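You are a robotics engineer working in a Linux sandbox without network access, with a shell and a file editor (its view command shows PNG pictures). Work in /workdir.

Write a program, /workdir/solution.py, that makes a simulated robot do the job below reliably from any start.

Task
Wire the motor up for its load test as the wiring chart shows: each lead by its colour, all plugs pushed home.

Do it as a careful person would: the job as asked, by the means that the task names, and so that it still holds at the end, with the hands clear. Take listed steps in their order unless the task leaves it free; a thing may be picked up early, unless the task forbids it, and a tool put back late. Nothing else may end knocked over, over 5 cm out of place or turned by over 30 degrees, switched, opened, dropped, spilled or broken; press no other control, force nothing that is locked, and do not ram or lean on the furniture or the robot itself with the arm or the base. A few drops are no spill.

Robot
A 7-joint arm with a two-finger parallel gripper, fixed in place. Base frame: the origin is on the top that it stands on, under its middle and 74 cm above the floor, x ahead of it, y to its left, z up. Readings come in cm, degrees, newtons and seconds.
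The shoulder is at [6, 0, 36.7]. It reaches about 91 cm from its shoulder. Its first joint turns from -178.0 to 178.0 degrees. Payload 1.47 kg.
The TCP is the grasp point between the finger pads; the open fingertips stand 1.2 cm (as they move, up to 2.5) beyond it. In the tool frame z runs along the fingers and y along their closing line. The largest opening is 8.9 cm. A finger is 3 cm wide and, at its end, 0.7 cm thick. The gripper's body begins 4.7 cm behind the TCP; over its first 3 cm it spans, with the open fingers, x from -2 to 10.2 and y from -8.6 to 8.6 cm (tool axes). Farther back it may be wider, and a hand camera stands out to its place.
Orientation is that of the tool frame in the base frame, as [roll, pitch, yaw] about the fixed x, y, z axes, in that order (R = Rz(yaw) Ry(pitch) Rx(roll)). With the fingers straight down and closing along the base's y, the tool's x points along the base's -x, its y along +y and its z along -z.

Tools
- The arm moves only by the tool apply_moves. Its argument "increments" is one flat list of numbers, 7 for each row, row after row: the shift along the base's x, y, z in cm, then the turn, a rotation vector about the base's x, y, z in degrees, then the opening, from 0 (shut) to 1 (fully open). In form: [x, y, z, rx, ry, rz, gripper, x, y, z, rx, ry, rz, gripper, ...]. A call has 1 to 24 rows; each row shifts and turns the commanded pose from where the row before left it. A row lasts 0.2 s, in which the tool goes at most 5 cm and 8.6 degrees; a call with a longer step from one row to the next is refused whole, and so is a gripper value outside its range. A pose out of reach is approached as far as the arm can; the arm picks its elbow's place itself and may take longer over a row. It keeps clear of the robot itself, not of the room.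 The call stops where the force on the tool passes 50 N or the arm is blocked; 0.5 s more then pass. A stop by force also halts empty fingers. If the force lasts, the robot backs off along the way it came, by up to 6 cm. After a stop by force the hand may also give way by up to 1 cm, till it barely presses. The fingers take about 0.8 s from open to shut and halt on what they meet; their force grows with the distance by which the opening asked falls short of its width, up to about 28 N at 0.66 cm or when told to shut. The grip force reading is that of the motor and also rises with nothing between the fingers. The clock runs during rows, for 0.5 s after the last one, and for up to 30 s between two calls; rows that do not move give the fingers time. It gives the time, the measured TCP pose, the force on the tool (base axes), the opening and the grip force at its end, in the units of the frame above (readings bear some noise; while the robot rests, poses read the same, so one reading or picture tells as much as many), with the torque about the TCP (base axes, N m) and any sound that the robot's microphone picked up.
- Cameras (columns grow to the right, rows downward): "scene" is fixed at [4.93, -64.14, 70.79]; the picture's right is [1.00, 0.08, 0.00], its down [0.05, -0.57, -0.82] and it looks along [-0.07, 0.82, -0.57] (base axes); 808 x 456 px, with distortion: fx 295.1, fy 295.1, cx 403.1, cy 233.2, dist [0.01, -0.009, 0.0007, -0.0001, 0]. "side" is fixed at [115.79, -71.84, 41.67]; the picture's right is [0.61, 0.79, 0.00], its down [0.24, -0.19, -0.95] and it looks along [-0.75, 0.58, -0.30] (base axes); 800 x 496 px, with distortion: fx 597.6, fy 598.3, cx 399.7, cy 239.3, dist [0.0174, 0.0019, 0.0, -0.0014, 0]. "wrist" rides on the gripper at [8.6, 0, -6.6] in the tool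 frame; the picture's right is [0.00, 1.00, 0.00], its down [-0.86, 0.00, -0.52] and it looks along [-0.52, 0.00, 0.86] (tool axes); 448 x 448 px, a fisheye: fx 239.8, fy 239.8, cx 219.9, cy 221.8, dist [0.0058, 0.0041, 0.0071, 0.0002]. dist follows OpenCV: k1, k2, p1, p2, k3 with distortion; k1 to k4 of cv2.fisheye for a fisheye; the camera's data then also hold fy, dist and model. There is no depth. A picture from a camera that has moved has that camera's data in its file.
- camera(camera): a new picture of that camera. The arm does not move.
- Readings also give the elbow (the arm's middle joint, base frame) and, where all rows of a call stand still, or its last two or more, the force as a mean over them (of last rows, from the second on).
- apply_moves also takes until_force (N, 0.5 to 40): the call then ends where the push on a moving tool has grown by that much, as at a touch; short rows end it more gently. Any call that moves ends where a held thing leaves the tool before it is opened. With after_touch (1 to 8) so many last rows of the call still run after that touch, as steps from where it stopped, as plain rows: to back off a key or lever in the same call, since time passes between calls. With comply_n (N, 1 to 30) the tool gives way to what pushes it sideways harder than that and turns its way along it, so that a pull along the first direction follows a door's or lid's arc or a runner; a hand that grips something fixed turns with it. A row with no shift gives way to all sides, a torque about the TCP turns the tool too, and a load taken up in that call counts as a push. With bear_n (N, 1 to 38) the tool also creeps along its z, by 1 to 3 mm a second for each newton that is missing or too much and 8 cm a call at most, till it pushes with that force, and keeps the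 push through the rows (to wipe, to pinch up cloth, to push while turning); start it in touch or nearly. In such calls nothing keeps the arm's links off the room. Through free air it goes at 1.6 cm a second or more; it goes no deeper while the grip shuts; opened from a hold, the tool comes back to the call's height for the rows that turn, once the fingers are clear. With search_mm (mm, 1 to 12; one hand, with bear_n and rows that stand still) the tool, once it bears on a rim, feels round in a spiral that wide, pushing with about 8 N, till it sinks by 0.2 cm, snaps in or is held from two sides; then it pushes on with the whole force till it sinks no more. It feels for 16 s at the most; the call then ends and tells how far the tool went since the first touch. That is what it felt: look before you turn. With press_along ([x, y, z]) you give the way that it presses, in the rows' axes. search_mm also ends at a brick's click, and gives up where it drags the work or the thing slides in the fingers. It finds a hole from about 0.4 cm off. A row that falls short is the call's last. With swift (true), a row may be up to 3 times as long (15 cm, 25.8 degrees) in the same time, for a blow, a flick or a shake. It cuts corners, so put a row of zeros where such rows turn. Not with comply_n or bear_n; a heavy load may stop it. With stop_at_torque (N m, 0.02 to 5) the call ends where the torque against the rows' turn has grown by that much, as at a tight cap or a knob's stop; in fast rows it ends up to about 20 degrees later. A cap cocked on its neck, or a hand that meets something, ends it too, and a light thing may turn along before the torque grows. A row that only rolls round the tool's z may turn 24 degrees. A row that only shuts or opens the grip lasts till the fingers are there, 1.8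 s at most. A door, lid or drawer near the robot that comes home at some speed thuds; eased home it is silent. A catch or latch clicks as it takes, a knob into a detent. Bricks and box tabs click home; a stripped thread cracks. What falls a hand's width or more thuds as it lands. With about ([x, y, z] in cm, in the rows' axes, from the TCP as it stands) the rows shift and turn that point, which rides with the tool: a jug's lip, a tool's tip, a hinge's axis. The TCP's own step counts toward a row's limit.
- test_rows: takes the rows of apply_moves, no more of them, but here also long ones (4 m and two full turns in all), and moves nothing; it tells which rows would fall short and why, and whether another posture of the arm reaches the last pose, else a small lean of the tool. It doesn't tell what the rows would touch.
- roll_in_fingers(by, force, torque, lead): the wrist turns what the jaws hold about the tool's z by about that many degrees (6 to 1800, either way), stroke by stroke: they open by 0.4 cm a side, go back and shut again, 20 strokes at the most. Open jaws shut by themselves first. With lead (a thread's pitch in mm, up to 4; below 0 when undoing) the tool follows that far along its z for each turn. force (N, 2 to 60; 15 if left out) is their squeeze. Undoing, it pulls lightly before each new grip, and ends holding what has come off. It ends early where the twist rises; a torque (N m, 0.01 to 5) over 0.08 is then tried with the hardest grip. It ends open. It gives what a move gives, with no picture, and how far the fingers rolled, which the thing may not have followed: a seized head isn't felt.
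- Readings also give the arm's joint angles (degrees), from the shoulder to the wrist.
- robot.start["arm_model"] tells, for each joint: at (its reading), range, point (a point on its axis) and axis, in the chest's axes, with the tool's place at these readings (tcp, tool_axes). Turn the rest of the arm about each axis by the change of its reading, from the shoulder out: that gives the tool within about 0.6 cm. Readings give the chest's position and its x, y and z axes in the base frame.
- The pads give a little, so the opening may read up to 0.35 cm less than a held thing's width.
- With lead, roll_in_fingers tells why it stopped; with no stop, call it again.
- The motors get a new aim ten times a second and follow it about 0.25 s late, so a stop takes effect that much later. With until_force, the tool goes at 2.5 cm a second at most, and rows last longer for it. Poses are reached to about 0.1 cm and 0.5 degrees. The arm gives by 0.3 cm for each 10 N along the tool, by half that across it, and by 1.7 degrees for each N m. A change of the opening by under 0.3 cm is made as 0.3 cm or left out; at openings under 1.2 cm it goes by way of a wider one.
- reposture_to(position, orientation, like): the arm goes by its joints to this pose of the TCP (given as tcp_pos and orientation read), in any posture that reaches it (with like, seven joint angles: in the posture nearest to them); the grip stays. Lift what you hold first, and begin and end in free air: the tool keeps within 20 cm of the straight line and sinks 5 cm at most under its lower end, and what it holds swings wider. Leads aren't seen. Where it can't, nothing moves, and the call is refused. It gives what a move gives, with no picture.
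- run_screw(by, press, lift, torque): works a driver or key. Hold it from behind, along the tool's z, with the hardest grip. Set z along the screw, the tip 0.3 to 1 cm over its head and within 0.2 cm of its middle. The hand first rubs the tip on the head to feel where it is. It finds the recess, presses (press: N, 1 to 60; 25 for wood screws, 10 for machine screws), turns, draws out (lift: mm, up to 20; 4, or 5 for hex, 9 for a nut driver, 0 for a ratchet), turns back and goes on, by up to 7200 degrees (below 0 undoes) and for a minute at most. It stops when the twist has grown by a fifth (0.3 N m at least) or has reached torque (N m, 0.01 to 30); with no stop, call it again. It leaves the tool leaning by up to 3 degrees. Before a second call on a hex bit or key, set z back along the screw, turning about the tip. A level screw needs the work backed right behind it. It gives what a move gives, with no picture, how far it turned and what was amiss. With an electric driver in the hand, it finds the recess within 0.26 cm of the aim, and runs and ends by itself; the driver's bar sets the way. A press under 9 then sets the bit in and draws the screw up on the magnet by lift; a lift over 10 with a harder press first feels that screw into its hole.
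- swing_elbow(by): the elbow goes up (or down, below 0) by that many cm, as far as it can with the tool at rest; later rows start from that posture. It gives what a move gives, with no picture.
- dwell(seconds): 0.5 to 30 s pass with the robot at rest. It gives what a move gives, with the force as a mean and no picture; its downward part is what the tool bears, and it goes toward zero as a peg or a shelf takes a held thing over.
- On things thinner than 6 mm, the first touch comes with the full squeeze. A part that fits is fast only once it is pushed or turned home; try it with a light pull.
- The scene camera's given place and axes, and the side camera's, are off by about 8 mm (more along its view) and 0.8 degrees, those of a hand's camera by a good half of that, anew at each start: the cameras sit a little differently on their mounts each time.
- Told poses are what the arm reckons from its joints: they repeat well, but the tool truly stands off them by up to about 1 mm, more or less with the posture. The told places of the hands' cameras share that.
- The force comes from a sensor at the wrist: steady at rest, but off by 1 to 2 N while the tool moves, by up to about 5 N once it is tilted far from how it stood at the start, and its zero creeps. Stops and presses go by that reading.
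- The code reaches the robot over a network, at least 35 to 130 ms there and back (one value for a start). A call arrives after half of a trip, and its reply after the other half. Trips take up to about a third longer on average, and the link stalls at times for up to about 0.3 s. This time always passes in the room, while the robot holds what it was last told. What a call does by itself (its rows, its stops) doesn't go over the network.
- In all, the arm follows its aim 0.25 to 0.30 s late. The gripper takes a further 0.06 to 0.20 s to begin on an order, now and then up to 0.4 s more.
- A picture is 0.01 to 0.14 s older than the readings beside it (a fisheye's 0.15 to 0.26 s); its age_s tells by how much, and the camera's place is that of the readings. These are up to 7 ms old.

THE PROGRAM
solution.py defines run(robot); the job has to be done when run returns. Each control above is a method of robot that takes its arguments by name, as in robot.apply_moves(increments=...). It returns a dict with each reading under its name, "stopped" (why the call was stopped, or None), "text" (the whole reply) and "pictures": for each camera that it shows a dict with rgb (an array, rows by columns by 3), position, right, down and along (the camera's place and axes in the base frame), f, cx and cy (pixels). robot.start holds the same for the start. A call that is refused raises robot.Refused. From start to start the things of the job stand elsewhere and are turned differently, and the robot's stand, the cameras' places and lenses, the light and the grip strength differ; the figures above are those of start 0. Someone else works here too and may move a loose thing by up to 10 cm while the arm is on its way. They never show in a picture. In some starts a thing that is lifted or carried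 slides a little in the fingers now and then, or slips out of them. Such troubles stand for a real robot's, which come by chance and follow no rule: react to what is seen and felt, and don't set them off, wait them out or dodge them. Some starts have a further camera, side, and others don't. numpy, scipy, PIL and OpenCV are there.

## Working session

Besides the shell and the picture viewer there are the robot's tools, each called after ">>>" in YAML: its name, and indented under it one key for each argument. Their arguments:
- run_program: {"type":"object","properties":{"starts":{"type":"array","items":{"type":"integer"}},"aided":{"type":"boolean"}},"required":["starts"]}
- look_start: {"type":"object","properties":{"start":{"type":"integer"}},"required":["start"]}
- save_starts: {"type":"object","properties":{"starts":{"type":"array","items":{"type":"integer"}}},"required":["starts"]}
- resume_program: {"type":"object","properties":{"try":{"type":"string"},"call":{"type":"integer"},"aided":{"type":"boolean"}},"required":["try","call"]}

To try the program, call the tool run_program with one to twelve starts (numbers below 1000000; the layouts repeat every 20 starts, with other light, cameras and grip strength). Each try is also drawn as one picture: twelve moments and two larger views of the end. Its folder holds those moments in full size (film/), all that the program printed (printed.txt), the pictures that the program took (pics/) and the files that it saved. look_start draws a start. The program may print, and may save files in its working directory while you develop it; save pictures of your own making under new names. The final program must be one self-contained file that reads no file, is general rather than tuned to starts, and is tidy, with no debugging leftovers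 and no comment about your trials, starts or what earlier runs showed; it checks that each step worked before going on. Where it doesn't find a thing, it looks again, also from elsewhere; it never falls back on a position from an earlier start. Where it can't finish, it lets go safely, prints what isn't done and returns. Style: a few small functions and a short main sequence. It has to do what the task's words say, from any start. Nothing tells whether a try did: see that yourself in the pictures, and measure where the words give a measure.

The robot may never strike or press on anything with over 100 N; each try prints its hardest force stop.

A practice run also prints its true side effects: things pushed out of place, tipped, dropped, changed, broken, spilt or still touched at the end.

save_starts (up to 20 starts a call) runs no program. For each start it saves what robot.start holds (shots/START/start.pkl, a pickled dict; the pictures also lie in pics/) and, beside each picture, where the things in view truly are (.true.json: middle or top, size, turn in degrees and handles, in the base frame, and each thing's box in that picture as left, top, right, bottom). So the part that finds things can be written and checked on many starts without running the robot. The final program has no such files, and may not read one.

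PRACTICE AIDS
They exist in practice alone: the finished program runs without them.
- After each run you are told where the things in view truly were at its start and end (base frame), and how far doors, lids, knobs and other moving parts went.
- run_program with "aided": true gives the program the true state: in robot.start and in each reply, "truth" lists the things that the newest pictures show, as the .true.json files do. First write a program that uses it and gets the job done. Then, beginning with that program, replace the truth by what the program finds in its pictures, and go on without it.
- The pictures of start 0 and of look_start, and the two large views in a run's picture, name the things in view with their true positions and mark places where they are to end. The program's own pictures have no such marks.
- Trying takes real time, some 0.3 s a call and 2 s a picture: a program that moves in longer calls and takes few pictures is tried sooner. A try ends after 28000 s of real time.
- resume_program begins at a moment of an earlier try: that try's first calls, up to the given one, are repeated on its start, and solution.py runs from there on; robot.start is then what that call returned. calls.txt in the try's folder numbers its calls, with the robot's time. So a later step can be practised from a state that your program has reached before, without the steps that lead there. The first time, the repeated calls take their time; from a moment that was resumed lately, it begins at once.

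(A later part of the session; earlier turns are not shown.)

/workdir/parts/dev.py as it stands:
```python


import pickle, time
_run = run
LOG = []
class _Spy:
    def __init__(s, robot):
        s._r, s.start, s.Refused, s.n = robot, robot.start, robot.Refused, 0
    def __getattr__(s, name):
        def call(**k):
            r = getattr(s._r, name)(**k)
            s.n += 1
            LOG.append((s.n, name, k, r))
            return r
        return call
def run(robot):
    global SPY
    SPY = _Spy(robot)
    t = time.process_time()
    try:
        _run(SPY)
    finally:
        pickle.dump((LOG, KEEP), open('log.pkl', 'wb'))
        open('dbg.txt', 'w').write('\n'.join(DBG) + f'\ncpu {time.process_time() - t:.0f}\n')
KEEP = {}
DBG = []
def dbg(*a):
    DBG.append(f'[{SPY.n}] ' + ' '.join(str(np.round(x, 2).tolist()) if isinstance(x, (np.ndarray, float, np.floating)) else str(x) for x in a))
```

```bash
cd /workdir && ls && cat build.sh && wc -l parts/*.py solution.py
```

```text
__pycache__
all.pkl
build.sh
cal0.pkl
dv.py
geo.py
head.py
inhand.pkl
jt.py
mont.py
parts
pics
runs
shots
solution.py
start0
steps.py
summ.py
t1.py
t2.py
t3.py
t4.py
t5.py
t6.py
t7.py
v1.py
view
cd /workdir && cat parts/p1.py parts/p2.py parts/p3.py parts/p4.py parts/dev.py > solution.py && python -m py_compile solution.py
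   28 parts/dev.py
  205 parts/p1.py
  125 parts/p2.py
  180 parts/p3.py
  275 parts/p4.py
   20 parts/probe1.py
   24 parts/probe2.py
   21 parts/probe3.py
  813 solution.py
 1691 total
```

```bash
cd /workdir && cat parts/p1.py parts/p2.py
```

```text
"""Wires the motor for its load test: finds the sockets, then plugs in each lead as the chart shows."""
from collections import namedtuple
from itertools import product

import cv2
import numpy as np
from scipy import ndimage
from scipy.optimize import least_squares
from scipy.sparse import csgraph
from scipy.spatial import ConvexHull, cKDTree
from scipy.spatial.transform import Rotation
from scipy.special import expit

# The wiring chart. Lengths are in cm, angles in degrees, forces in N.
CHART = {
    "red": (("supply", "L"), ("meter", "IN")),
    "yellow": (("meter", "OUT"), ("motor", "L")),
    "blue": (("supply", "N"), ("motor", "N")),
    "green": (("supply", "E"), ("motor", "E")),
}
# The boxes from left to right: sockets (to the right of the panel's middle), width and height.
BOXES = {
    "supply": ({"E": -4.8, "N": 0.0, "L": 4.8}, 16.0, 15.2),
    "meter": ({"IN": -3.2, "OUT": 3.2}, 13.2, 13.2),
    "motor": ({"L": -4.8, "N": 0.0, "E": 4.8}, 16.0, 10.5),
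}
SOCKET_Z = 4.2
# The leads' colours against the bench's: the logarithms of red over green and of blue over green.
HUES = {"red": (1.58, 0.24), "yellow": (0.57, -1.3), "blue": (-0.24, 0.84), "green": (-0.66, -0.46)}
PLUG_WIDTH, PLUG_BODY, PLUG_PIN, PLUG_SLEEVE = 1.3, 3.2, 1.6, 1.0

SHOULDER = np.array([6.0, 0.0, 36.7])
UP = np.array([0.0, 0.0, 1.0])
FULL_GAP = 8.9
FINGER_TIP, FINGER_HALF = 2.5, 1.5
TILT = 17.0  # the fingers lean towards the pin, which keeps the hand off the panels
TRAVEL_Z = 20.0
LEAST_TWIST = -25.0
RAKE_ROLL = 42.0
GRIP_Z = 0.1
FLANGE, WRIST, REACH, FOLDED, COLUMN = 24.7, 7.6, 63.3, 21.5, 9.5
STAND = (np.array([0, 5, 0]), np.eye(3), (15.2, 19.7, 11.2))
POKES = ((0, 0), (0, 0.22), (0, -0.22), (0.2, 0.11), (-0.2, 0.11), (0, 0.44), (0.2, -0.11), (-0.2, -0.11), (0, -0.44))
PLUG_GAP, CABLE_GAP = 2.3, 1.6
GRIP_BACK = 1.85  # from the front of a plug to the middle of the fingertips
# The hand as blocks in the tool frame: x from and to, z from and to, half its width, and how that grows with the gap.
HAND = ((-1.5, 1.5, -0.5, 2.5, 0.7, 0.5), (-1.5, 1.5, -3.0, -1.0, 2.8, 0.5), (-2.0, 2.0, -6.0, -3.5, 5.3, 0.45),
        (-3.8, 3.8, -20.0, -7.5, 5.3, 0), (-5.6, -3.8, -12.0, -8.4, 2.5, 0), (3.8, 10.8, -12.0, -5.5, 1.8, 0))
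BENCH_DEPTH, CELL = 28.0, 0.1  # from the panels to the front edge; the grain of the view from above
# Places from which to look for the boxes: bearing and distance from the shoulder, and the camera's yaw.
LOOKOUTS = ((-58, 42, 60), (-38, 52, 85), (-68, 55, 45), (-20, 50, 95), (-85, 42, 10), (15, 45, 130), (50, 45, 160))


End = namedtuple("End", "colour socket path yaw anchor")
Grip = namedtuple("Grip", "cost use end point axes gap target")


class Trouble(Exception):
    """A step did not work."""


def heading(degrees):
    angle = np.radians(degrees)
    return np.stack([np.cos(angle), np.sin(angle), 0 * angle], -1)


def bearing(vector):
    return np.degrees(np.arctan2(vector[..., 1], vector[..., 0]))


def wrap(degrees):
    return (degrees + 180) % 360 - 180


def at_height(point, z):
    return np.array([point[0], point[1], z])


def distances(things, points):
    """How far each point is from the nearest of the things, seen from above."""
    return cKDTree(np.vstack([np.reshape(things, (-1, 3)), [1000, 0, 0]])[:, :2]).query(points[..., :2])[0]


def twist(point, yaw):
    """The yaw against the way out from the shoulder, within the range that the wrist can turn through."""
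    return (yaw - bearing(point - SHOULDER) - LEAST_TWIST) % 360 + LEAST_TWIST


def level_axes(yaw):
    """Columns: ahead, left and up."""
    return Rotation.from_euler("z", yaw, degrees=True).as_matrix()


def tool_axes(yaw, tilt=0.0, roll=0.0):
    """Fingers down, the camera behind them and looking along yaw."""
    angles = np.stack(np.broadcast_arrays(yaw, roll, -tilt), -1)
    return Rotation.from_euler("ZXY", angles, degrees=True).as_matrix() * [-1, 1, -1]


def lean(position, axes):
    """The yaw, tilt and roll of a pose, the yaw counted as the wrist can turn."""
    yaw, roll, pitch = Rotation.from_matrix(axes * [-1, 1, -1]).as_euler("ZXY", degrees=True)
    return np.array([bearing(position - SHOULDER) + twist(position, yaw), -pitch, roll])


class Picture:
    """A picture of the wrist camera; mount corrects the camera's told place (shift, rotation vector)."""

    def __init__(self, data, mount):
        self.data, self.rgb = data, data["rgb"].astype(np.float32)
        self.grey = self.rgb.mean(2)
        self.told = Rotation.from_matrix(np.column_stack([data["right"], data["down"], data["along"]])).as_matrix()
        self.centre, self.focus = np.array([data["cx"], data["cy"]]), np.array([data["f"], data["fy"]])
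        self.angles = np.linspace(0, 2, 2000)
        self.radii = self.angles * np.polyval([*data["dist"][::-1], 1], self.angles ** 2)
        self.remount(mount)

    def remount(self, mount):
        self.position = self.data["position"] + self.told @ mount[:3]
        self.axes = self.told @ Rotation.from_rotvec(mount[3:]).as_matrix()

    def project(self, points):
        local = (points - self.position) @ self.axes
        off = np.hypot(local[..., 0], local[..., 1]) + 1e-9
        radius = np.interp(np.arctan2(off, local[..., 2]), self.angles, self.radii)
        return self.centre + self.focus * local[..., :2] * (radius / off)[..., None]

    def rays(self, pixels):
        flat = (pixels - self.centre) / self.focus
        radius = np.linalg.norm(flat, axis=-1, keepdims=True) + 1e-9
        angle = np.interp(radius, self.radii, self.angles)
        return np.concatenate([flat / radius * np.sin(angle), np.cos(angle)], -1) @ self.axes.T

    def on_level(self, pixels, z):
        rays = self.rays(pixels)
        return self.position + rays * (z - self.position[2]) / np.minimum(rays[..., 2:], -1e-3)

    def sample(self, image, points):
        """The values of an image of this picture's size at these points; 0 outside."""
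        pixels = self.project(points).astype(np.float32)
        rows = pixels.reshape(-1, points.shape[-2], 2)
        values = cv2.remap(image, rows, None, cv2.INTER_LINEAR)
        return values.reshape(points.shape[:-1] + image.shape[2:])


class Arm:
    """Moves the robot and keeps its newest readings."""

    def __init__(self, robot):
        self.robot, self.mount, self.grip, self.heard = robot, np.zeros(6), 1.0, ""
        self.note(robot.start)

    def note(self, reply):
        self.reply, self.position, self.gap = reply, np.array(reply["tcp_pos"]), reply["finger_gap"]
        self.axes = Rotation.from_euler("xyz", reply["orientation"], degrees=True).as_matrix()
        self.heard += str(reply.get("heard", ""))

    def look(self):
        self.note(self.robot.dwell(seconds=0.5))
        return Picture(self.robot.camera(camera="wrist")["pictures"]["wrist"], self.mount)

    def rows(self, steps, hold=0, **options):
        """Runs steps of (shift, turn); tells whether a touch that was asked for ended them."""
        steps = [*steps] + [np.zeros(6)] * hold
        for first in range(0, len(steps), 24):
            flat = [float(v) for step in steps[first:first + 24] for v in (*step, self.grip)]
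            self.note(self.robot.apply_moves(increments=flat, **options))
            if self.reply["stopped"]:
                if options and "as was asked" in self.reply["stopped"]:
                    return True
                raise Trouble("the arm was stopped: " + self.reply["stopped"])
        return False

    def shift(self, by, stride=4.0, **options):
        count = int(np.linalg.norm(by) / stride) + 1
        return self.rows([np.r_[by, 0, 0, 0] / count] * count, **options)

    def set_gap(self, gap):
        self.grip = gap / FULL_GAP
        self.rows([], hold=3)

    def go(self, position, axes, stride=4.0, **options):
        """Goes straight to the pose, turning the way that the wrist allows."""
        start, end = lean(self.position, self.axes), lean(position, axes)
        start[0] += 360 * round((bearing(self.position - SHOULDER) + 180 - self.reply["joint angles"][6] - start[0]) / 360)
        count = int(max(np.linalg.norm(position - self.position) / stride, abs(end - start).sum() / 8)) + 1
        frames = Rotation.from_matrix(tool_axes(*np.linspace(start, end, count + 1).T))
        turns = (frames[1:] * frames[:-1].inv()).as_rotvec(degrees=True)
        return self.rows([np.r_[(position - self.position) / count, turn] for turn in turns], **options)

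    def travel(self, position, axes, height=TRAVEL_Z):
        """Goes to the pose by way of a safe height, where the arm takes up a posture with its elbow on top."""
        if self.position[2] < height - 0.5:
            self.shift(UP * (height - self.position[2]))
        above = at_height(position, max(self.position[2], position[2]))
        turn, reach = bearing(position - SHOULDER), np.linalg.norm((position - SHOULDER)[:2]) - 38
        like = [turn, 1.8 * reach, 0, 145 - 2 * reach, 0, 45, min(180 + turn - lean(position, axes)[0], 170)]
        try:
            self.note(self.robot.reposture_to(position=above.tolist(), like=[float(angle) for angle in like],
                                              orientation=Rotation.from_matrix(axes).as_euler("xyz", degrees=True).tolist()))
        except self.robot.Refused as refusal:
            dbg('NOTE refused', above, str(refusal)[:200])
            self.go(above, axes)
        if above[2] > position[2] + 0.5 and self.go(position, axes, until_force=8):
            raise Trouble("the hand met something on its way down")
class Panel:
    """The front of a box: its middle on the bench, and the yaw in which plugs go in."""

    def __init__(self, name, x, y, yaw):
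        self.sockets, self.width, self.height = BOXES[name]
        self.middle, self.yaw, self.axes = np.array([x, y, 0.0]), yaw, level_axes(yaw)

    def point(self, right, z, out=0.0):
        return self.middle + np.stack(np.broadcast_arrays(-out, -right, z), -1) @ self.axes.T

    def socket(self, label):
        return self.point(self.sockets[label], SOCKET_Z)


def panel_guesses(picture, name):
    """Rows of score, x, y, yaw: dark spots spaced as the box's sockets, on a light face over a darker bench."""
    grey = cv2.GaussianBlur(picture.grey, (0, 0), 0.8)
    depth = cv2.morphologyEx(grey, cv2.MORPH_BLACKHAT, np.ones((11, 11))) / (grey + 30)
    depth = cv2.GaussianBlur(depth, (0, 0), 1.2)
    peaks = np.argwhere((depth == ndimage.maximum_filter(depth, 3)) & (depth > 0.08))
    spots = picture.on_level(peaks[:, ::-1], SOCKET_Z)
    spots = spots[np.linalg.norm(spots - picture.position, axis=1) < 75]
    if not len(spots):
        return np.zeros((0, 4))
    rights = np.array(list(BOXES[name][0].values()))
    dark = [(0, -r - d, 0) for r in rights for d in (-0.4, 0, 0.4)]
    light = [(0, -r - d, z) for r in rights for d, z in ((-1.9, 0), (1.9, 0), (-1.9, 2), (1.9, 2), (0, -1.9))]
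    bench = [(out, -r, -SOCKET_Z) for r in rights for out in (0, -1.5, -3)]
    guesses = []
    for yaw in range(0, 360, 3):
        axes = level_axes(yaw)
        middles = spots + axes[:, 1] * rights[0]
        darks, lights, benches = (picture.sample(grey, middles[:, None] + np.array(points) @ axes.T)
                                  for points in (dark, light, bench))
        darkest = darks.reshape(len(spots), -1, 3).mean(2).max(1)
        score = (lights.min(1) - np.maximum(darkest, np.median(benches, 1))) / (lights.mean(1) + 30)
        facing = (middles - picture.position) @ axes[:, 0] > 8
        guesses.append(np.column_stack([score, middles[:, :2], 0 * score + yaw])[facing & (score > 0.05)])
    return np.vstack(guesses)


def pick_panels(pictures):
    """The best three guesses that stand in a row as the boxes do, or None."""
    triples, pairs = (np.vstack([panel_guesses(p, name) for p in pictures]) for name in ("supply", "meter"))
    triples = triples[np.argsort(-triples[:, 0])[:150]]
    best, found = 0, None
    for supply, motor in product(triples, triples):
        along = motor[1:3] - supply[1:3]
        yaw = bearing(along) + 90
        if not 32 < np.linalg.norm(along) < 46 or max(abs(wrap(supply[3] - yaw)), abs(wrap(motor[3] - yaw))) > 25:
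            continue
        between = np.linalg.norm(pairs[:, 1:3] - supply[1:3] - along / 2, axis=1) < 6
        meters = pairs[between & (abs(wrap(pairs[:, 3] - yaw)) < 25)]
        if len(meters) and supply[0] + motor[0] + meters[:, 0].max() > best:
            meter = meters[meters[:, 0].argmax()]
            best, found = supply[0] + motor[0] + meter[0], (supply, meter, motor)
    return found and {name: Panel(name, *guess[1:]) for name, guess in zip(BOXES, found)}


def find_ring(picture, panel, label, reach):
    """The pixel of a socket's middle, sought within reach of where it should be; None if it isn't plain."""
    cell = 0.04
    small, large = np.arange(-28, 29) * cell, np.arange(-28 - int(reach / cell), 29 + int(reach / cell)) * cell
    radius = np.hypot(*np.meshgrid(small, small))
    ring = ((radius > 0.87) | ((radius > 0.21) & (radius < 0.52))).astype(np.float32)
    right, z = np.meshgrid(panel.sockets[label] + large, SOCKET_Z + large)
    match = cv2.matchTemplate(picture.sample(picture.grey, panel.point(right, z)),
                              cv2.GaussianBlur(ring, (0, 0), 1.5), cv2.TM_CCOEFF_NORMED)
    row, column = np.unravel_index(match.argmax(), match.shape)
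    if match.max() < 0.75 or not (0 < row < len(match) - 1 and 0 < column < len(match) - 1):
        return None
    fine = [cell * (a - c) / (2 * (a - 2 * b + c))
            for a, b, c in (match[row, column - 1:column + 2], match[row - 1:row + 2, column])]
    return picture.project(panel.point(right[0, column + 28] + fine[0], z[row + 28, 0] + fine[1]))


def fit_panels(panels, pictures, mount, reach):
    """Fits the panels and the camera's mount to the sockets in the pictures; also tells which were seen."""
    seen = [(picture, name, label, find_ring(picture, panel, label, reach))
            for picture in pictures for name, panel in panels.items() for label in panel.sockets
            if np.linalg.norm(panel.socket(label) - picture.position) < 36]
    seen = [sight for sight in seen if sight[3] is not None]
    guess = np.r_[mount, np.ravel([[*panel.middle[:2], panel.yaw] for panel in panels.values()])]

    def unpack(values):
        for picture in pictures:
            picture.remount(values[:6])
        return {name: Panel(name, *place) for name, place in zip(panels, values[6:].reshape(-1, 3))}

    def errors(values):
        fitted = unpack(values)
        misses = [picture.project(fitted[name].socket(label)) - pixel for picture, name, label, pixel in seen]
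        return np.concatenate([*misses, values[:3], values[3:6] * 50, (values - guess)[6:] * 0.01,
                               wrap(np.diff(values[8::3])) * 0.5])

    values = least_squares(errors, guess, loss="soft_l1", f_scale=0.5, x_scale="jac").x
    good = np.linalg.norm(errors(values)[:2 * len(seen)].reshape(-1, 2), axis=1) < 1.5
    return unpack(values), values[:6], [sight[1:3] for sight, ok in zip(seen, good) if ok]


def find_panels(arm):
    """Looks round from high up for the boxes, then measures them from close by."""
    pictures = []
    for turn, radius, yaw in LOOKOUTS:
        arm.travel(at_height(SHOULDER + radius * heading(turn), 40), tool_axes(yaw, 10), 47)
        pictures.append(arm.look())
        panels = pick_panels(pictures)
        if panels:
            break
    else:
        raise Trouble("the three boxes were not found")
    pictures = []
    for views in (((0, 12, 14, 10, 0), (-25, 9, 9, 25, 0), (30, 13, 12, 0, 15)), ((0, 14, 11, 17, 0), (15, 10, 16, 0, 0))):
        for panel in panels.values():
            for turn, out, z, tilt, roll in views:
                place = panel.point(-out * np.tan(np.radians(turn)) * 0.8, z, out)
                arm.travel(place, tool_axes(panel.yaw - turn, tilt, roll))
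                pictures.append(arm.look())
        for reach in (2.2, 0.6):
            panels, arm.mount, seen = fit_panels(panels, pictures, arm.mount, reach)
        if all(seen.count((name, label)) >= 2 for name in panels for label in panels[name].sockets):
            return panels
    raise Trouble("the sockets were not seen clearly")
```

```bash
cd /workdir && cat parts/p3.py
```

```text
def colour_shares(picture, row):
    """For each lead's colour, how much of it each pixel shows (0 to 1), judged against the bench's colour."""
    bench = picture.sample(picture.rgb, row.point(np.linspace(-50, 45, 60), 0, np.linspace(3, 26, 20)[:, None]))
    logs = np.log((cv2.GaussianBlur(picture.rgb, (0, 0), 0.6) + 5) / (np.median(bench[bench.min(2) > 8], 0) + 5))
    chroma = logs[..., ::2] - logs[..., 1:2]
    shares = {}
    for colour, hue in HUES.items():
        along, across = np.moveaxis(chroma @ np.array([[hue[0], hue[1]], [hue[1], -hue[0]]]) / np.dot(hue, hue), -1, 0)
        shares[colour] = np.clip(along - 2 * np.maximum(abs(across) - 0.25, 0), 0, 1).astype(np.float32)
    return shares


def plug_parts(front, axes):
    """The corners of a plug's body and of its sleeve; front is the middle of the face that bears the pin."""
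    circle, back = heading(np.arange(0, 360, 22.5))[:, [2, 0, 1]], np.array([-1, 0, 0])
    square = np.sign(circle) * abs(circle) ** 0.65 * PLUG_WIDTH / 2
    body = np.vstack([square, square + (PLUG_BODY - 0.2) * back, 0.75 * square + PLUG_BODY * back])
    sleeve = np.vstack([0.36 * circle + PLUG_BODY * back, 0.24 * circle + (PLUG_BODY + PLUG_SLEEVE) * back])
    return front + body @ axes.T, front + sleeve @ axes.T


def outside(picture, corners, pixels):
    """How far the pixels lie outside the outline of a convex thing."""
    sides = ConvexHull(picture.project(corners)).equations
    return (pixels @ sides[:, :2].T + sides[:, 2]).max(-1)


def fit_plug(picture, row, colour, front, axes, slack):
    """Fits a plug's outline to its colour: the shift ahead, left and up, the yaw and the pitch; and the misfit."""
    shares = colour_shares(picture, row)
    covered = np.max([shares[name] for name in shares if name != colour], 0) > 0.4
    light = shares[colour] * cv2.GaussianBlur(picture.rgb, (0, 0), 0.6).max(2)
    filled = light / np.maximum(ndimage.maximum_filter(light, 7), 1) * (ndimage.maximum_filter(shares[colour], 3) > 0.35)

    def parts(values):
        turn = Rotation.from_euler("ZY", [values[3], -values[4]], degrees=True).as_matrix()
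        return plug_parts(front + axes @ values[:3], axes @ turn)

    def errors(values):
        distance = np.min([outside(picture, part, pixels) for part in parts(values)], 0)
        return np.r_[expit(-distance / blur) - seen, values / slack]

    values = np.zeros(5)
    for margin, blur in ((14, 2.0), (5, 0.7)):
        pixels = np.argwhere(~covered)[:, ::-1]
        pixels = pixels[outside(picture, parts(values)[0], pixels) < margin]
        seen = np.clip(filled[pixels[:, 1], pixels[:, 0]] * 1.6 - 0.3, 0, 1)
        values = least_squares(errors, values, x_scale=slack, max_nfev=25).x
    return values, (errors(values) ** 2).sum() / (seen.sum() + 1)


def find_plugs(points, own, others):
    """The front and yaw of each loose plug in a mask of its colour, the largest first."""
    disc = cv2.getStructuringElement(cv2.MORPH_ELLIPSE, (9, 9))
    labels, count = ndimage.label(ndimage.binary_opening(own | (others & ndimage.binary_closing(own, disc)), disc))
    plugs = []
    for blob in sorted((points[labels == n + 1] for n in range(count)), key=len, reverse=True):
        middle, axis = blob.mean(0), np.linalg.svd(blob - blob.mean(0), full_matrices=False)[2][0]
        near = points[own] - middle
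        along = near[np.linalg.norm(near, axis=1) < 4.5] @ axis
        axis = -axis * np.sign(along[abs(along) > 2].sum() + 1e-9)
        if len(blob) * CELL ** 2 > 2.2:
            plugs.append((at_height(middle + axis * (PLUG_BODY / 2 + 0.1), PLUG_WIDTH / 2), bearing(axis)))
    return plugs


def trace(points, start):
    """The middle line of a lead, in steps of half a cm from start to its farthest seen point."""
    points = np.vstack([at_height(start, points[0, 2]), points[::3]])
    tree = cKDTree(points)
    links = tree.sparse_distance_matrix(tree, 6.0, output_type="coo_matrix").tocsr()
    before = csgraph.dijkstra(links.power(1.5), indices=0, return_predecessors=True)[1]
    lengths = csgraph.dijkstra(csgraph.reconstruct_path(links, before), indices=0)
    chain = [np.where(np.isfinite(lengths), lengths, 0).argmax()]
    while chain[-1]:
        chain.append(before[chain[-1]])
    line = np.array([points[near].mean(0) for near in tree.query_ball_point(points[chain[::-1]], 0.7)])
    line[0] = points[0]
    way = np.r_[0, np.linalg.norm(np.diff(line, axis=0), axis=1).cumsum()]
    return np.column_stack([np.interp(np.arange(0, way[-1] + 0.01, 0.5), way, values) for values in line.T])


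def from_above(panels, pictures, plugged, heights):
    """For each height, the points of a level grid before the boxes and the colours' shares there."""
    row, layers = panels["meter"], []
    for picture in pictures:
        layers.append(np.dstack(list(colour_shares(picture, row).values())))
        pixels = np.indices(picture.grey.shape).T[..., ::-1].transpose(1, 0, 2)
        for socket in plugged:
            layers[-1][outside(picture, plug_parts(hole_of(panels, socket), row.axes)[0], pixels) < 3] = 0
    for z in heights:
        points = row.point(np.arange(-56, 52, CELL), z, np.arange(0.6, BENCH_DEPTH, CELL)[:, None])
        costs = []
        for picture in pictures:
            x, y = np.moveaxis(picture.project(points) - picture.centre, -1, 0)
            cost = np.where((abs(x) > 215) | (y < -215) | (np.hypot(x, y) > 255), 100, np.where(y > 45, 3, 1))
            costs.append(cost * np.linalg.norm(points - picture.position, axis=2))
        shares = np.array([picture.sample(layer, points) for picture, layer in zip(pictures, layers)])
        yield points, np.take_along_axis(shares, np.argmin(costs, 0)[None, ..., None], 0)[0]


def hole_of(panels, socket):
    return panels[socket[0]].socket(socket[1])


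def tcp_over(tips, axes, gap):
    """Where the TCP is when the fingertips stand on the bench at these points."""
    corner = FINGER_HALF * abs(axes[..., 2, :1]) + (gap / 2 + 0.7) * abs(axes[..., 2, 1:2])
    return tips * [1, 1, 0] - FINGER_TIP * axes[..., 2] + UP * corner


class Bench:
    """The leads in front of the boxes, and the room that the hand has among them."""

    def __init__(self, panels, pictures, plugged):
        self.panels, self.row, self.plugged = panels, panels["meter"], plugged
        (points, shares), (high_points, high_shares) = from_above(panels, pictures, plugged, (0.5, 3.5))
        self.cable, self.plugs, self.raised = {}, {}, {}
        for index, colour in enumerate(HUES):
            labels = ndimage.label(shares[..., index] > 0.4, np.ones((3, 3)))[0]
            self.cable[colour] = points[(labels > 0) & (np.bincount(labels.ravel())[labels] > 25)]
            self.plugs[colour] = find_plugs(points, shares[..., index] > 0.5, shares.max(2) > 0.3)
            high = high_points[high_shares[..., index] > 0.5]
            holes = [hole_of(panels, socket) for socket in CHART[colour] if socket in plugged]
            self.raised[colour] = high[distances(holes, high) < (13 if len(holes) == 2 else 10)]
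        self.shares = shares

    def out(self, points):
        return (self.row.middle - points) @ self.row.axes[:, 0]

    def loose_ends(self, colour):
        """The lead's ends that are still to be plugged in; yaw is None where the plug is out of sight."""
        free, cable = [socket for socket in CHART[colour] if socket not in self.plugged], self.cable[colour]
        if not free or len(cable) < 50:
            return []
        anchor = next((hole_of(self.panels, socket) - 4.2 * self.row.axes[:, 0]
                       for socket in CHART[colour] if socket in self.plugged), None)
        found = [(trace(cable, front), yaw) for front, yaw in self.plugs[colour][:len(free)]]
        if len(found) < len(free):
            first = found[0][0][0] if found else cable[0] if anchor is None else anchor
            found.append((trace(cable, trace(cable, first)[-1]), None))
        return [End(colour, free[0 if (path[0] - path[-1]) @ self.row.axes[:, 1] > 0 else -1], path, yaw, anchor)
                for path, yaw in found]

    def arm_room(self, tips, axes, gap):
        """For grips on the bench, how many cm are to spare round the hand and in the arm's reach."""
        tcps = tcp_over(tips, axes, gap)
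        hand = np.array([point for x0, x1, z0, z1, half, growth in HAND for point in
                         product(np.linspace(x0, x1, 4), np.linspace(-1, 1, 7) * (half + growth * gap), (z0, z1))])
        points = tcps[:, None] + hand @ np.swapaxes(axes, -1, -2)
        blocks = [(self.row.point(0, 0, -10), self.row.axes, (10.3, 27.6, 16)), STAND]
        blocks += [(hole_of(self.panels, socket), self.row.axes, (6, 1.2, 1.2)) for socket in self.plugged]
        rooms = [(abs((points - middle) @ frame) - half).max(2).min(1) for middle, frame, half in blocks]
        flanges = tcps - FLANGE * axes[..., 2] - SHOULDER
        along = (flanges * axes[..., 2]).sum(1)
        turn = twist(tcps, bearing(-axes[..., 0]))
        return np.min([*rooms, np.linalg.norm((points - SHOULDER)[..., :2], axis=2).min(1) - COLUMN,
                       REACH - np.hypot(along, np.sqrt((flanges ** 2).sum(1) - along ** 2) - WRIST),
                       np.linalg.norm(flanges[:, :2], axis=1) - FOLDED,
                       (turn - LEAST_TWIST - 15) / 10, (LEAST_TWIST + 345 - turn) / 10], 0)

    def finger_room(self, colour, tips, yaws, gap, as_it_lies=True):
        """For grips on a lead, how many cm are to spare between the open fingers and the cables near by."""
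        sole = np.array(list(product(np.linspace(-1.3, 1.3, 5), np.linspace(-1, 1, 7) * (gap / 2 + 0.45), [0])))
        points = tips[:, None] + sole @ level_axes(yaws[:, None]).transpose(0, 2, 1)
        others = [name for name in HUES if name != colour]
        rooms = [distances(np.vstack([self.cable[name] for name in others]), points).min(1) - 0.45,
                 distances(np.vstack([self.raised[name] for name in others]), points).min(1) - 1.2]
        if as_it_lies:
            rooms.append(3 * distances(self.cable[colour], points[:, abs(sole[:, 1]) > gap / 2]).min(1) - 0.75)
        return np.min(rooms, 0)

    def plug_room(self, colour, fronts, yaws, as_it_lies=True):
        """The room that there is for taking plugs which lie so, and for turning them to the panels the short way."""
        tips = fronts - GRIP_BACK * heading(yaws)
        turn = bearing(tips - SHOULDER) + twist(tips, yaws) - self.row.yaw
        return np.min([self.arm_room(tips, tool_axes(yaws, TILT), PLUG_GAP), (190 - turn) / 10,
                       self.finger_room(colour, tips, yaws, PLUG_GAP, as_it_lies)], 0)
```

```bash
cd /workdir && cat parts/p4.py parts/dev.py
```

```text
def plan_drag(bench, end, spot, flip):
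    """The best pull from this spot of a lead: the plug trails behind it, to where it can be taken."""
    point, gap = end.path[spot], PLUG_GAP if spot < 8 else CABLE_GAP
    yaw = bearing(end.path[spot - 3] - end.path[spot + 3]) + flip
    if bench.arm_room(point[None], tool_axes(yaw), gap)[0] < 0:
        return None
    crowding = max(-bench.finger_room(end.colour, point[None], np.array([yaw]), gap)[0], 0)
    length = np.linalg.norm(end.path[0] - point) + (3 if end.yaw is None else 0)
    angles, pulls = (grid.ravel() for grid in np.meshgrid(np.arange(-105, 106, 15), np.arange(3, 25, 3)))
    ways = bearing(point - end.path[0]) + angles
    targets = point + pulls[:, None] * heading(ways)
    yaws = ways + 180 - 2 * np.degrees(np.arctan(np.tan(np.radians(angles / 2)) * np.exp(-pulls / max(length, 4))))
    fronts = targets + length * heading(yaws)
    fine = bench.arm_room(targets, tool_axes(yaws + flip), gap) > 0
    fine &= (abs(twist(targets, yaws + flip) - twist(point, yaw)) < 150) & (bench.out(targets) < BENCH_DEPTH - 6)
    loops = np.vstack([points for name, points in bench.raised.items() if name != end.colour])
    fine &= distances(loops, np.linspace(point, targets, 9)[1:]).min(0) > 2
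    if end.anchor is not None:
        leash = max(np.linalg.norm(point - end.anchor), (len(end.path) - spot) / 2 - 7)
        fine &= np.linalg.norm(targets - end.anchor, axis=1) < leash
    room = np.minimum(bench.plug_room(end.colour, fronts, yaws, False), 1.5 + length / 10)
    costs = 0.05 * pulls + 0.1 * length + 0.005 * abs(angles) - room + 2 * (room < 0) + 0.1 * np.maximum(bench.out(targets) - 16, 0)
    best = np.where(fine, costs, np.inf).argmin()
    if fine.any():
        return Grip(2.5 + costs[best] + 12 * (crowding > 0) + 10 * crowding, drag, end, point, tool_axes(yaw), gap,
                    (targets[best], tool_axes(yaws[best] + flip)))


def plan_rake(bench, end):
    """A stroke of the shut fingers that brings a lead away from the panels."""
    ahead, axes = bench.row.axes[:, 0], tool_axes(bench.row.yaw + 90, 0, -RAKE_ROLL)
    thickness = np.where(np.arange(len(end.path)) < 7, 1.3, 0.45)
    tips = end.path + (0.75 + thickness)[:, None] * ahead
    fine = (bench.arm_room(tips, axes, 0) > 0) & (bench.out(end.path) < 7) & (np.arange(len(tips)) > 2)
    best = np.where(fine, bench.out(end.path), 0).argmax()
    if fine.any():
        return Grip(9, rake, end, tips[best], axes, 0, (tips[best] - (9 - bench.out(end.path[best])) * ahead, axes))


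def plan_grips(bench, colour):
    """The ways to get on with a lead, each with its cost. An end that lies badly is best seen to first."""
    ends, grips = bench.loose_ends(colour), []
    rooms = [-9 if end.yaw is None else bench.plug_room(colour, end.path[:1], np.array([end.yaw]))[0] for end in ends]
    for end, room in zip(ends, rooms):
        if room > 0:
            cost = 5 * (min(rooms) <= 0) + 0.01 * np.linalg.norm(end.path[-1] - hole_of(bench.panels, end.socket))
            tips = end.path[0] - GRIP_BACK * heading(end.yaw)
            grips.append(Grip(cost, plug_in, end, tips, tool_axes(end.yaw, TILT), PLUG_GAP, None))
        spots = [*([] if end.yaw is None else [3]), *range(12, min(len(end.path) - 11, 70), 3)]
        if room < 0.3:
            grips += [plan_drag(bench, end, spot, flip) for spot in spots for flip in (0, 180)] + [plan_rake(bench, end)]
    return [grip for grip in grips if grip]


def choose_grip(bench, tried):
    """The cheapest grip; the short leads go first, and a spot counts for less each time that it is tried."""
    grips = [grip._replace(cost=grip.cost + 3 * rank + 4 * sum(
        old.use is grip.use and np.linalg.norm(old.point - grip.point) < 2.5 for old in tried))
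        for rank, colour in enumerate(CHART) for grip in plan_grips(bench, colour)]
    if not grips:
        raise Trouble("no loose lead is within reach")
    return min(grips, key=lambda grip: grip.cost)


def aim(bench, picture, grip):
    """The grip, set right by a close picture."""
    colour, near = grip.end.colour, Bench(bench.panels, [picture], bench.plugged)
    if grip.use is plug_in:
        front, axes = grip.end.path[0] + 0.15 * UP, level_axes(grip.end.yaw)
        values, misfit = fit_plug(picture, bench.row, colour, front, axes, [1, 1, 0.001, 20, 0.01])
        dbg('aim', colour, values, 'misfit', misfit)
        front, yaw = front + axes @ values[:3], grip.end.yaw + values[3]
        if misfit < 0.25 and near.plug_room(colour, front[None], np.array([yaw]))[0] > -0.3:
            return grip._replace(point=front - GRIP_BACK * heading(yaw), axes=tool_axes(yaw, TILT))
    else:
        part = near.cable[colour][np.linalg.norm(near.cable[colour] - grip.point, axis=1) < 1.6]
        if len(part) > 50 and near.arm_room(part.mean(0)[None], grip.axes, grip.gap)[0] > -0.3:
            dbg('aim cable', part.mean(0) - grip.point)
            return grip._replace(point=part.mean(0))
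    raise Trouble(f"the {colour} lead does not lie as it seemed to")


def come_down(arm, tcp, axes):
    if not arm.go(tcp + 1.5 * UP, axes, until_force=5):
        arm.go(tcp, axes, stride=0.2, until_force=3)
    dbg('down', arm.position - tcp, arm.reply['contact_force'], arm.reply['joint angles'])
    if np.linalg.norm(arm.position - tcp) > 0.3:
        raise Trouble("the fingers did not get all the way down")


def shut(arm, gap):
    """Shuts the fingers and checks that they hold a plug, or a cable, as the gap suits."""
    arm.set_gap(0)
    dbg('gap', arm.gap)
    if not (1.1 < arm.gap < 1.5 if gap == PLUG_GAP else 0.1 < arm.gap < 1.0):
        arm.set_gap(gap)
        raise Trouble("the fingers missed the lead")


def take(arm, bench, grip):
    arm.set_gap(grip.gap)
    arm.travel(tcp_over(grip.point, grip.axes, grip.gap) + 6 * UP, grip.axes)
    grip = aim(bench, arm.look(), grip)
    come_down(arm, tcp_over(grip.point, grip.axes, grip.gap) + UP * GRIP_Z * (grip.gap == PLUG_GAP), grip.axes)
    shut(arm, grip.gap)


def carry(arm, position, axes):
    if arm.go(position, axes, until_force=7):
        raise Trouble("the lead is caught")


def drag(arm, bench, grip):
    take(arm, bench, grip)
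    carry(arm, arm.position + 2 * UP, grip.axes)
    carry(arm, tcp_over(*grip.target, grip.gap) + 2 * UP, grip.target[1])


def rake(arm, bench, grip):
    arm.set_gap(0)
    arm.travel(tcp_over(grip.point, grip.axes, 0) + 6 * UP, grip.axes)
    come_down(arm, tcp_over(grip.point, grip.axes, 0) + 0.05 * UP, grip.axes)
    carry(arm, tcp_over(*grip.target, 0) + 0.05 * UP, grip.axes)
    carry(arm, arm.position + 1.5 * grip.axes[:, 2] * [1, 1, -1], grip.axes)


def held_plug(position, axes):
    """The front and axes of a plug that sits in the fingers as it was taken from the bare bench."""
    level = axes @ tool_axes(0, TILT).T
    tcp = tcp_over(np.array([-GRIP_BACK, 0, 0]), tool_axes(0, TILT), 0) + GRIP_Z * UP
    return position + level @ (UP * PLUG_WIDTH / 2 - tcp), level


def press_in(arm, hole, ahead, pin):
    """Pushes the pin at the hole, giving way to the side; tells how deep it went. Unless it is home, backs off."""
    arm.rows([], hold=3)
    rest, rest_torque = np.array(arm.reply["mean force"]), np.array(arm.reply["ft_torque"])
    force, moment, arm.heard = np.zeros(3), np.zeros(3), ""
    for steps in range(1, 25):
        step = 0.3 * ahead + 0.03 * (force - (force @ ahead) * ahead)
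        turn = np.clip(8 * (moment - (moment @ ahead) * ahead), -1.5, 1.5)
        arm.rows([np.r_[step, turn]], hold=2, about=(hole - arm.position).tolist())
        force = arm.reply["mean force"] - rest
        moment = arm.reply["ft_torque"] - rest_torque - np.cross(hole + 0.4 * ahead - arm.position, force) / 100
        depth = (arm.position + arm.axes @ pin - hole) @ ahead
        dbg('  push', depth, force @ level_axes(bearing(ahead)), moment, arm.heard)
        if "snap" in arm.heard:
            arm.shift((force @ ahead) / 14 * ahead, hold=1)
            return True, depth
        if -force @ ahead > (28 if depth > 0.6 else 8) or depth > PLUG_PIN + 0.3:
            break
    arm.shift(-0.3 * steps * ahead, stride=0.6)
    return False, depth


def insert(arm, bench, end):
    """Sees how the plug sits in the fingers, then feels for the socket until the plug snaps home."""
    hole, frame = hole_of(bench.panels, end.socket), bench.panels[end.socket[0]].axes
    picture, (front, level), ahead = arm.look(), held_plug(arm.position, arm.axes), frame[:, 0]
    values, misfit = fit_plug(picture, bench.row, end.colour, front, level, [0.002, 0.3, 1, 0.01, 20])
    rise, pitch = values[2] + PLUG_PIN * np.radians(values[4]), values[4]
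    dbg('held', values, 'rise', rise, 'misfit', misfit)
    if misfit > 0.12 or abs(rise) > 0.7 or not -12 < pitch < 9:
        return False
    askew = abs(rise) > 0.3 or abs(pitch) > 5
    pin = (front + level @ [PLUG_PIN, 0, rise * askew] - arm.position) @ arm.axes
    axes = tool_axes(bearing(ahead), TILT - min(pitch * askew, 3))
    for left, up in POKES:
        dbg('poke', left, up)
        carry(arm, hole + frame @ [-0.5, left, up * -np.sign(rise)] - axes @ pin, axes)
        if press_in(arm, hole, ahead, pin)[0]:
            return True
    return False


def plug_in(arm, bench, grip):
    end, hole = grip.end, hole_of(bench.panels, grip.end.socket)
    yaw, ahead = bench.panels[end.socket[0]].yaw, bench.panels[end.socket[0]].axes[:, 0]
    axes = tool_axes(yaw, TILT)
    home = hole - held_plug(np.zeros(3), axes)[0]
    take(arm, bench, grip)
    carry(arm, arm.position + 6 * UP, arm.axes)
    carry(arm, arm.position - max(9 - bench.out(arm.position), 0) * ahead, arm.axes)
    carry(arm, home - 7 * ahead + 3 * UP, axes)
    carry(arm, home - 3 * ahead, axes)
    if insert(arm, bench, end):
        arm.set_gap(PLUG_GAP)
        arm.shift(-0.5 * ahead)
        return
    fronts = hole + np.array(list(product(np.arange(-15, -3.0), np.arange(-5, 6.0), [0]))) @ bench.row.axes.T
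    rooms = np.minimum(bench.plug_room(end.colour, fronts, np.full(len(fronts), yaw), False), 1.5)
    carry(arm, home - 4 * ahead + 2 * UP, axes)
    carry(arm, home + fronts[(rooms - 0.05 * bench.out(fronts)).argmax()] - hole + 2 * UP, axes)
    raise Trouble(f"the {end.colour} plug did not go in")


def push_home(arm, panels, socket, short):
    """Takes hold of a plug that stands short of home in its socket, and pushes it in."""
    hole, ahead, axes = hole_of(panels, socket), panels[socket[0]].axes[:, 0], tool_axes(panels[socket[0]].yaw, TILT)
    tcp = hole - short * ahead - held_plug(np.zeros(3), axes)[0]
    arm.travel(tcp + 4 * UP, axes)
    come_down(arm, tcp, axes)
    shut(arm, PLUG_GAP)
    press_in(arm, hole, ahead, (hole + (PLUG_PIN - short) * ahead - tcp) @ axes)
    arm.set_gap(PLUG_GAP)


def let_go(arm):
    """Lays down what the fingers hold and lifts the hand, working it loose if a cable hangs on it."""
    if arm.grip == 0 and arm.gap > 0.1:
        arm.shift(UP * (tcp_over(arm.position, arm.axes, 0)[2] + 0.2 - arm.position[2]), stride=0.4, until_force=3)
        arm.set_gap(PLUG_GAP if arm.gap > 1 else CABLE_GAP)
    low = arm.position
    for gap in (0, 4, 0, 4):
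        if not arm.shift(UP * max(TRAVEL_Z - arm.position[2], 0.1), until_force=5):
            return
        dbg('NOTE hooked', arm.position, arm.reply['contact_force'])
        arm.go(low + 0.5 * UP, arm.axes, until_force=5)
        arm.set_gap(gap)


def survey(arm, panels):
    """Pictures from above of the bench and the sockets."""
    row, pictures = panels["meter"], []
    for place in sorted(row.point(np.array([-23, -1, 20]), TRAVEL_Z, 6), key=lambda p: np.linalg.norm(p - arm.position)):
        while np.linalg.norm((place - SHOULDER)[:2]) < 25:
            place = place - 0.5 * row.axes[:, 1] - 0.2 * row.axes[:, 0]
        arm.travel(place, tool_axes(row.yaw, -10))
        pictures.append(arm.look())
    return pictures


def plugs_in_sockets(panels, pictures):
    """For each socket that holds a plug of the right colour, how far that stands short of home."""
    found = {}
    for colour, sockets in CHART.items():
        for socket in sockets:
            hole = hole_of(panels, socket)
            picture = min(pictures, key=lambda p: np.linalg.norm(p.position - hole))
            values, misfit = fit_plug(picture, panels["meter"], colour, hole, panels[socket[0]].axes, [2, 0.05, 0.02, 3, 1])
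            if misfit < 0.5: dbg('  seen', socket, values, misfit)
            if misfit < 0.3 and -values[0] < PLUG_PIN:
                found[socket] = -values[0]
    return found


def run(robot):
    arm = Arm(robot)
    panels = find_panels(arm)
    KEEP['mount'] = arm.mount; KEEP['panels'] = {n: [*p.middle[:2], p.yaw] for n, p in panels.items()}; KEEP['steps'] = []
    tried, plugged = [], {}
    for _ in range(30):
        try:
            pictures = survey(arm, panels)
            plugged = plugs_in_sockets(panels, pictures)
            short = [socket for socket in plugged if plugged[socket] > 0.35]
            KEEP['steps'].append([SPY.n, list(plugged), None])
            if short:
                dbg('NOTE short', short)
                push_home(arm, panels, short[0], plugged[short[0]])
            elif len(plugged) == 8:
                break
            else:
                bench = Bench(panels, pictures, plugged)
                grip = choose_grip(bench, tried)
                tried.append(grip)
                KEEP['steps'][-1][2] = (grip.end.colour, grip.point, 0, grip.target)
                dbg('GRIP', grip.end.colour, grip.use.__name__, grip.end.socket, 'cost', grip.cost, grip.point, lean(grip.point, grip.axes), 'n', len(plugged))
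                grip.use(arm, bench, grip)
        except Trouble as trouble:
            dbg('TROUBLE', trouble)
        let_go(arm)
    dbg('END', len(plugged))


import pickle, time
_run = run
LOG = []
class _Spy:
    def __init__(s, robot):
        s._r, s.start, s.Refused, s.n = robot, robot.start, robot.Refused, 0
    def __getattr__(s, name):
        def call(**k):
            r = getattr(s._r, name)(**k)
            s.n += 1
            LOG.append((s.n, name, k, r))
            return r
        return call
def run(robot):
    global SPY
    SPY = _Spy(robot)
    t = time.process_time()
    try:
        _run(SPY)
    finally:
        pickle.dump((LOG, KEEP), open('log.pkl', 'wb'))
        open('dbg.txt', 'w').write('\n'.join(DBG) + f'\ncpu {time.process_time() - t:.0f}\n')
KEEP = {}
DBG = []
def dbg(*a):
    DBG.append(f'[{SPY.n}] ' + ' '.join(str(np.round(x, 2).tolist()) if isinstance(x, (np.ndarray, float, np.floating)) else str(x) for x in a))
```

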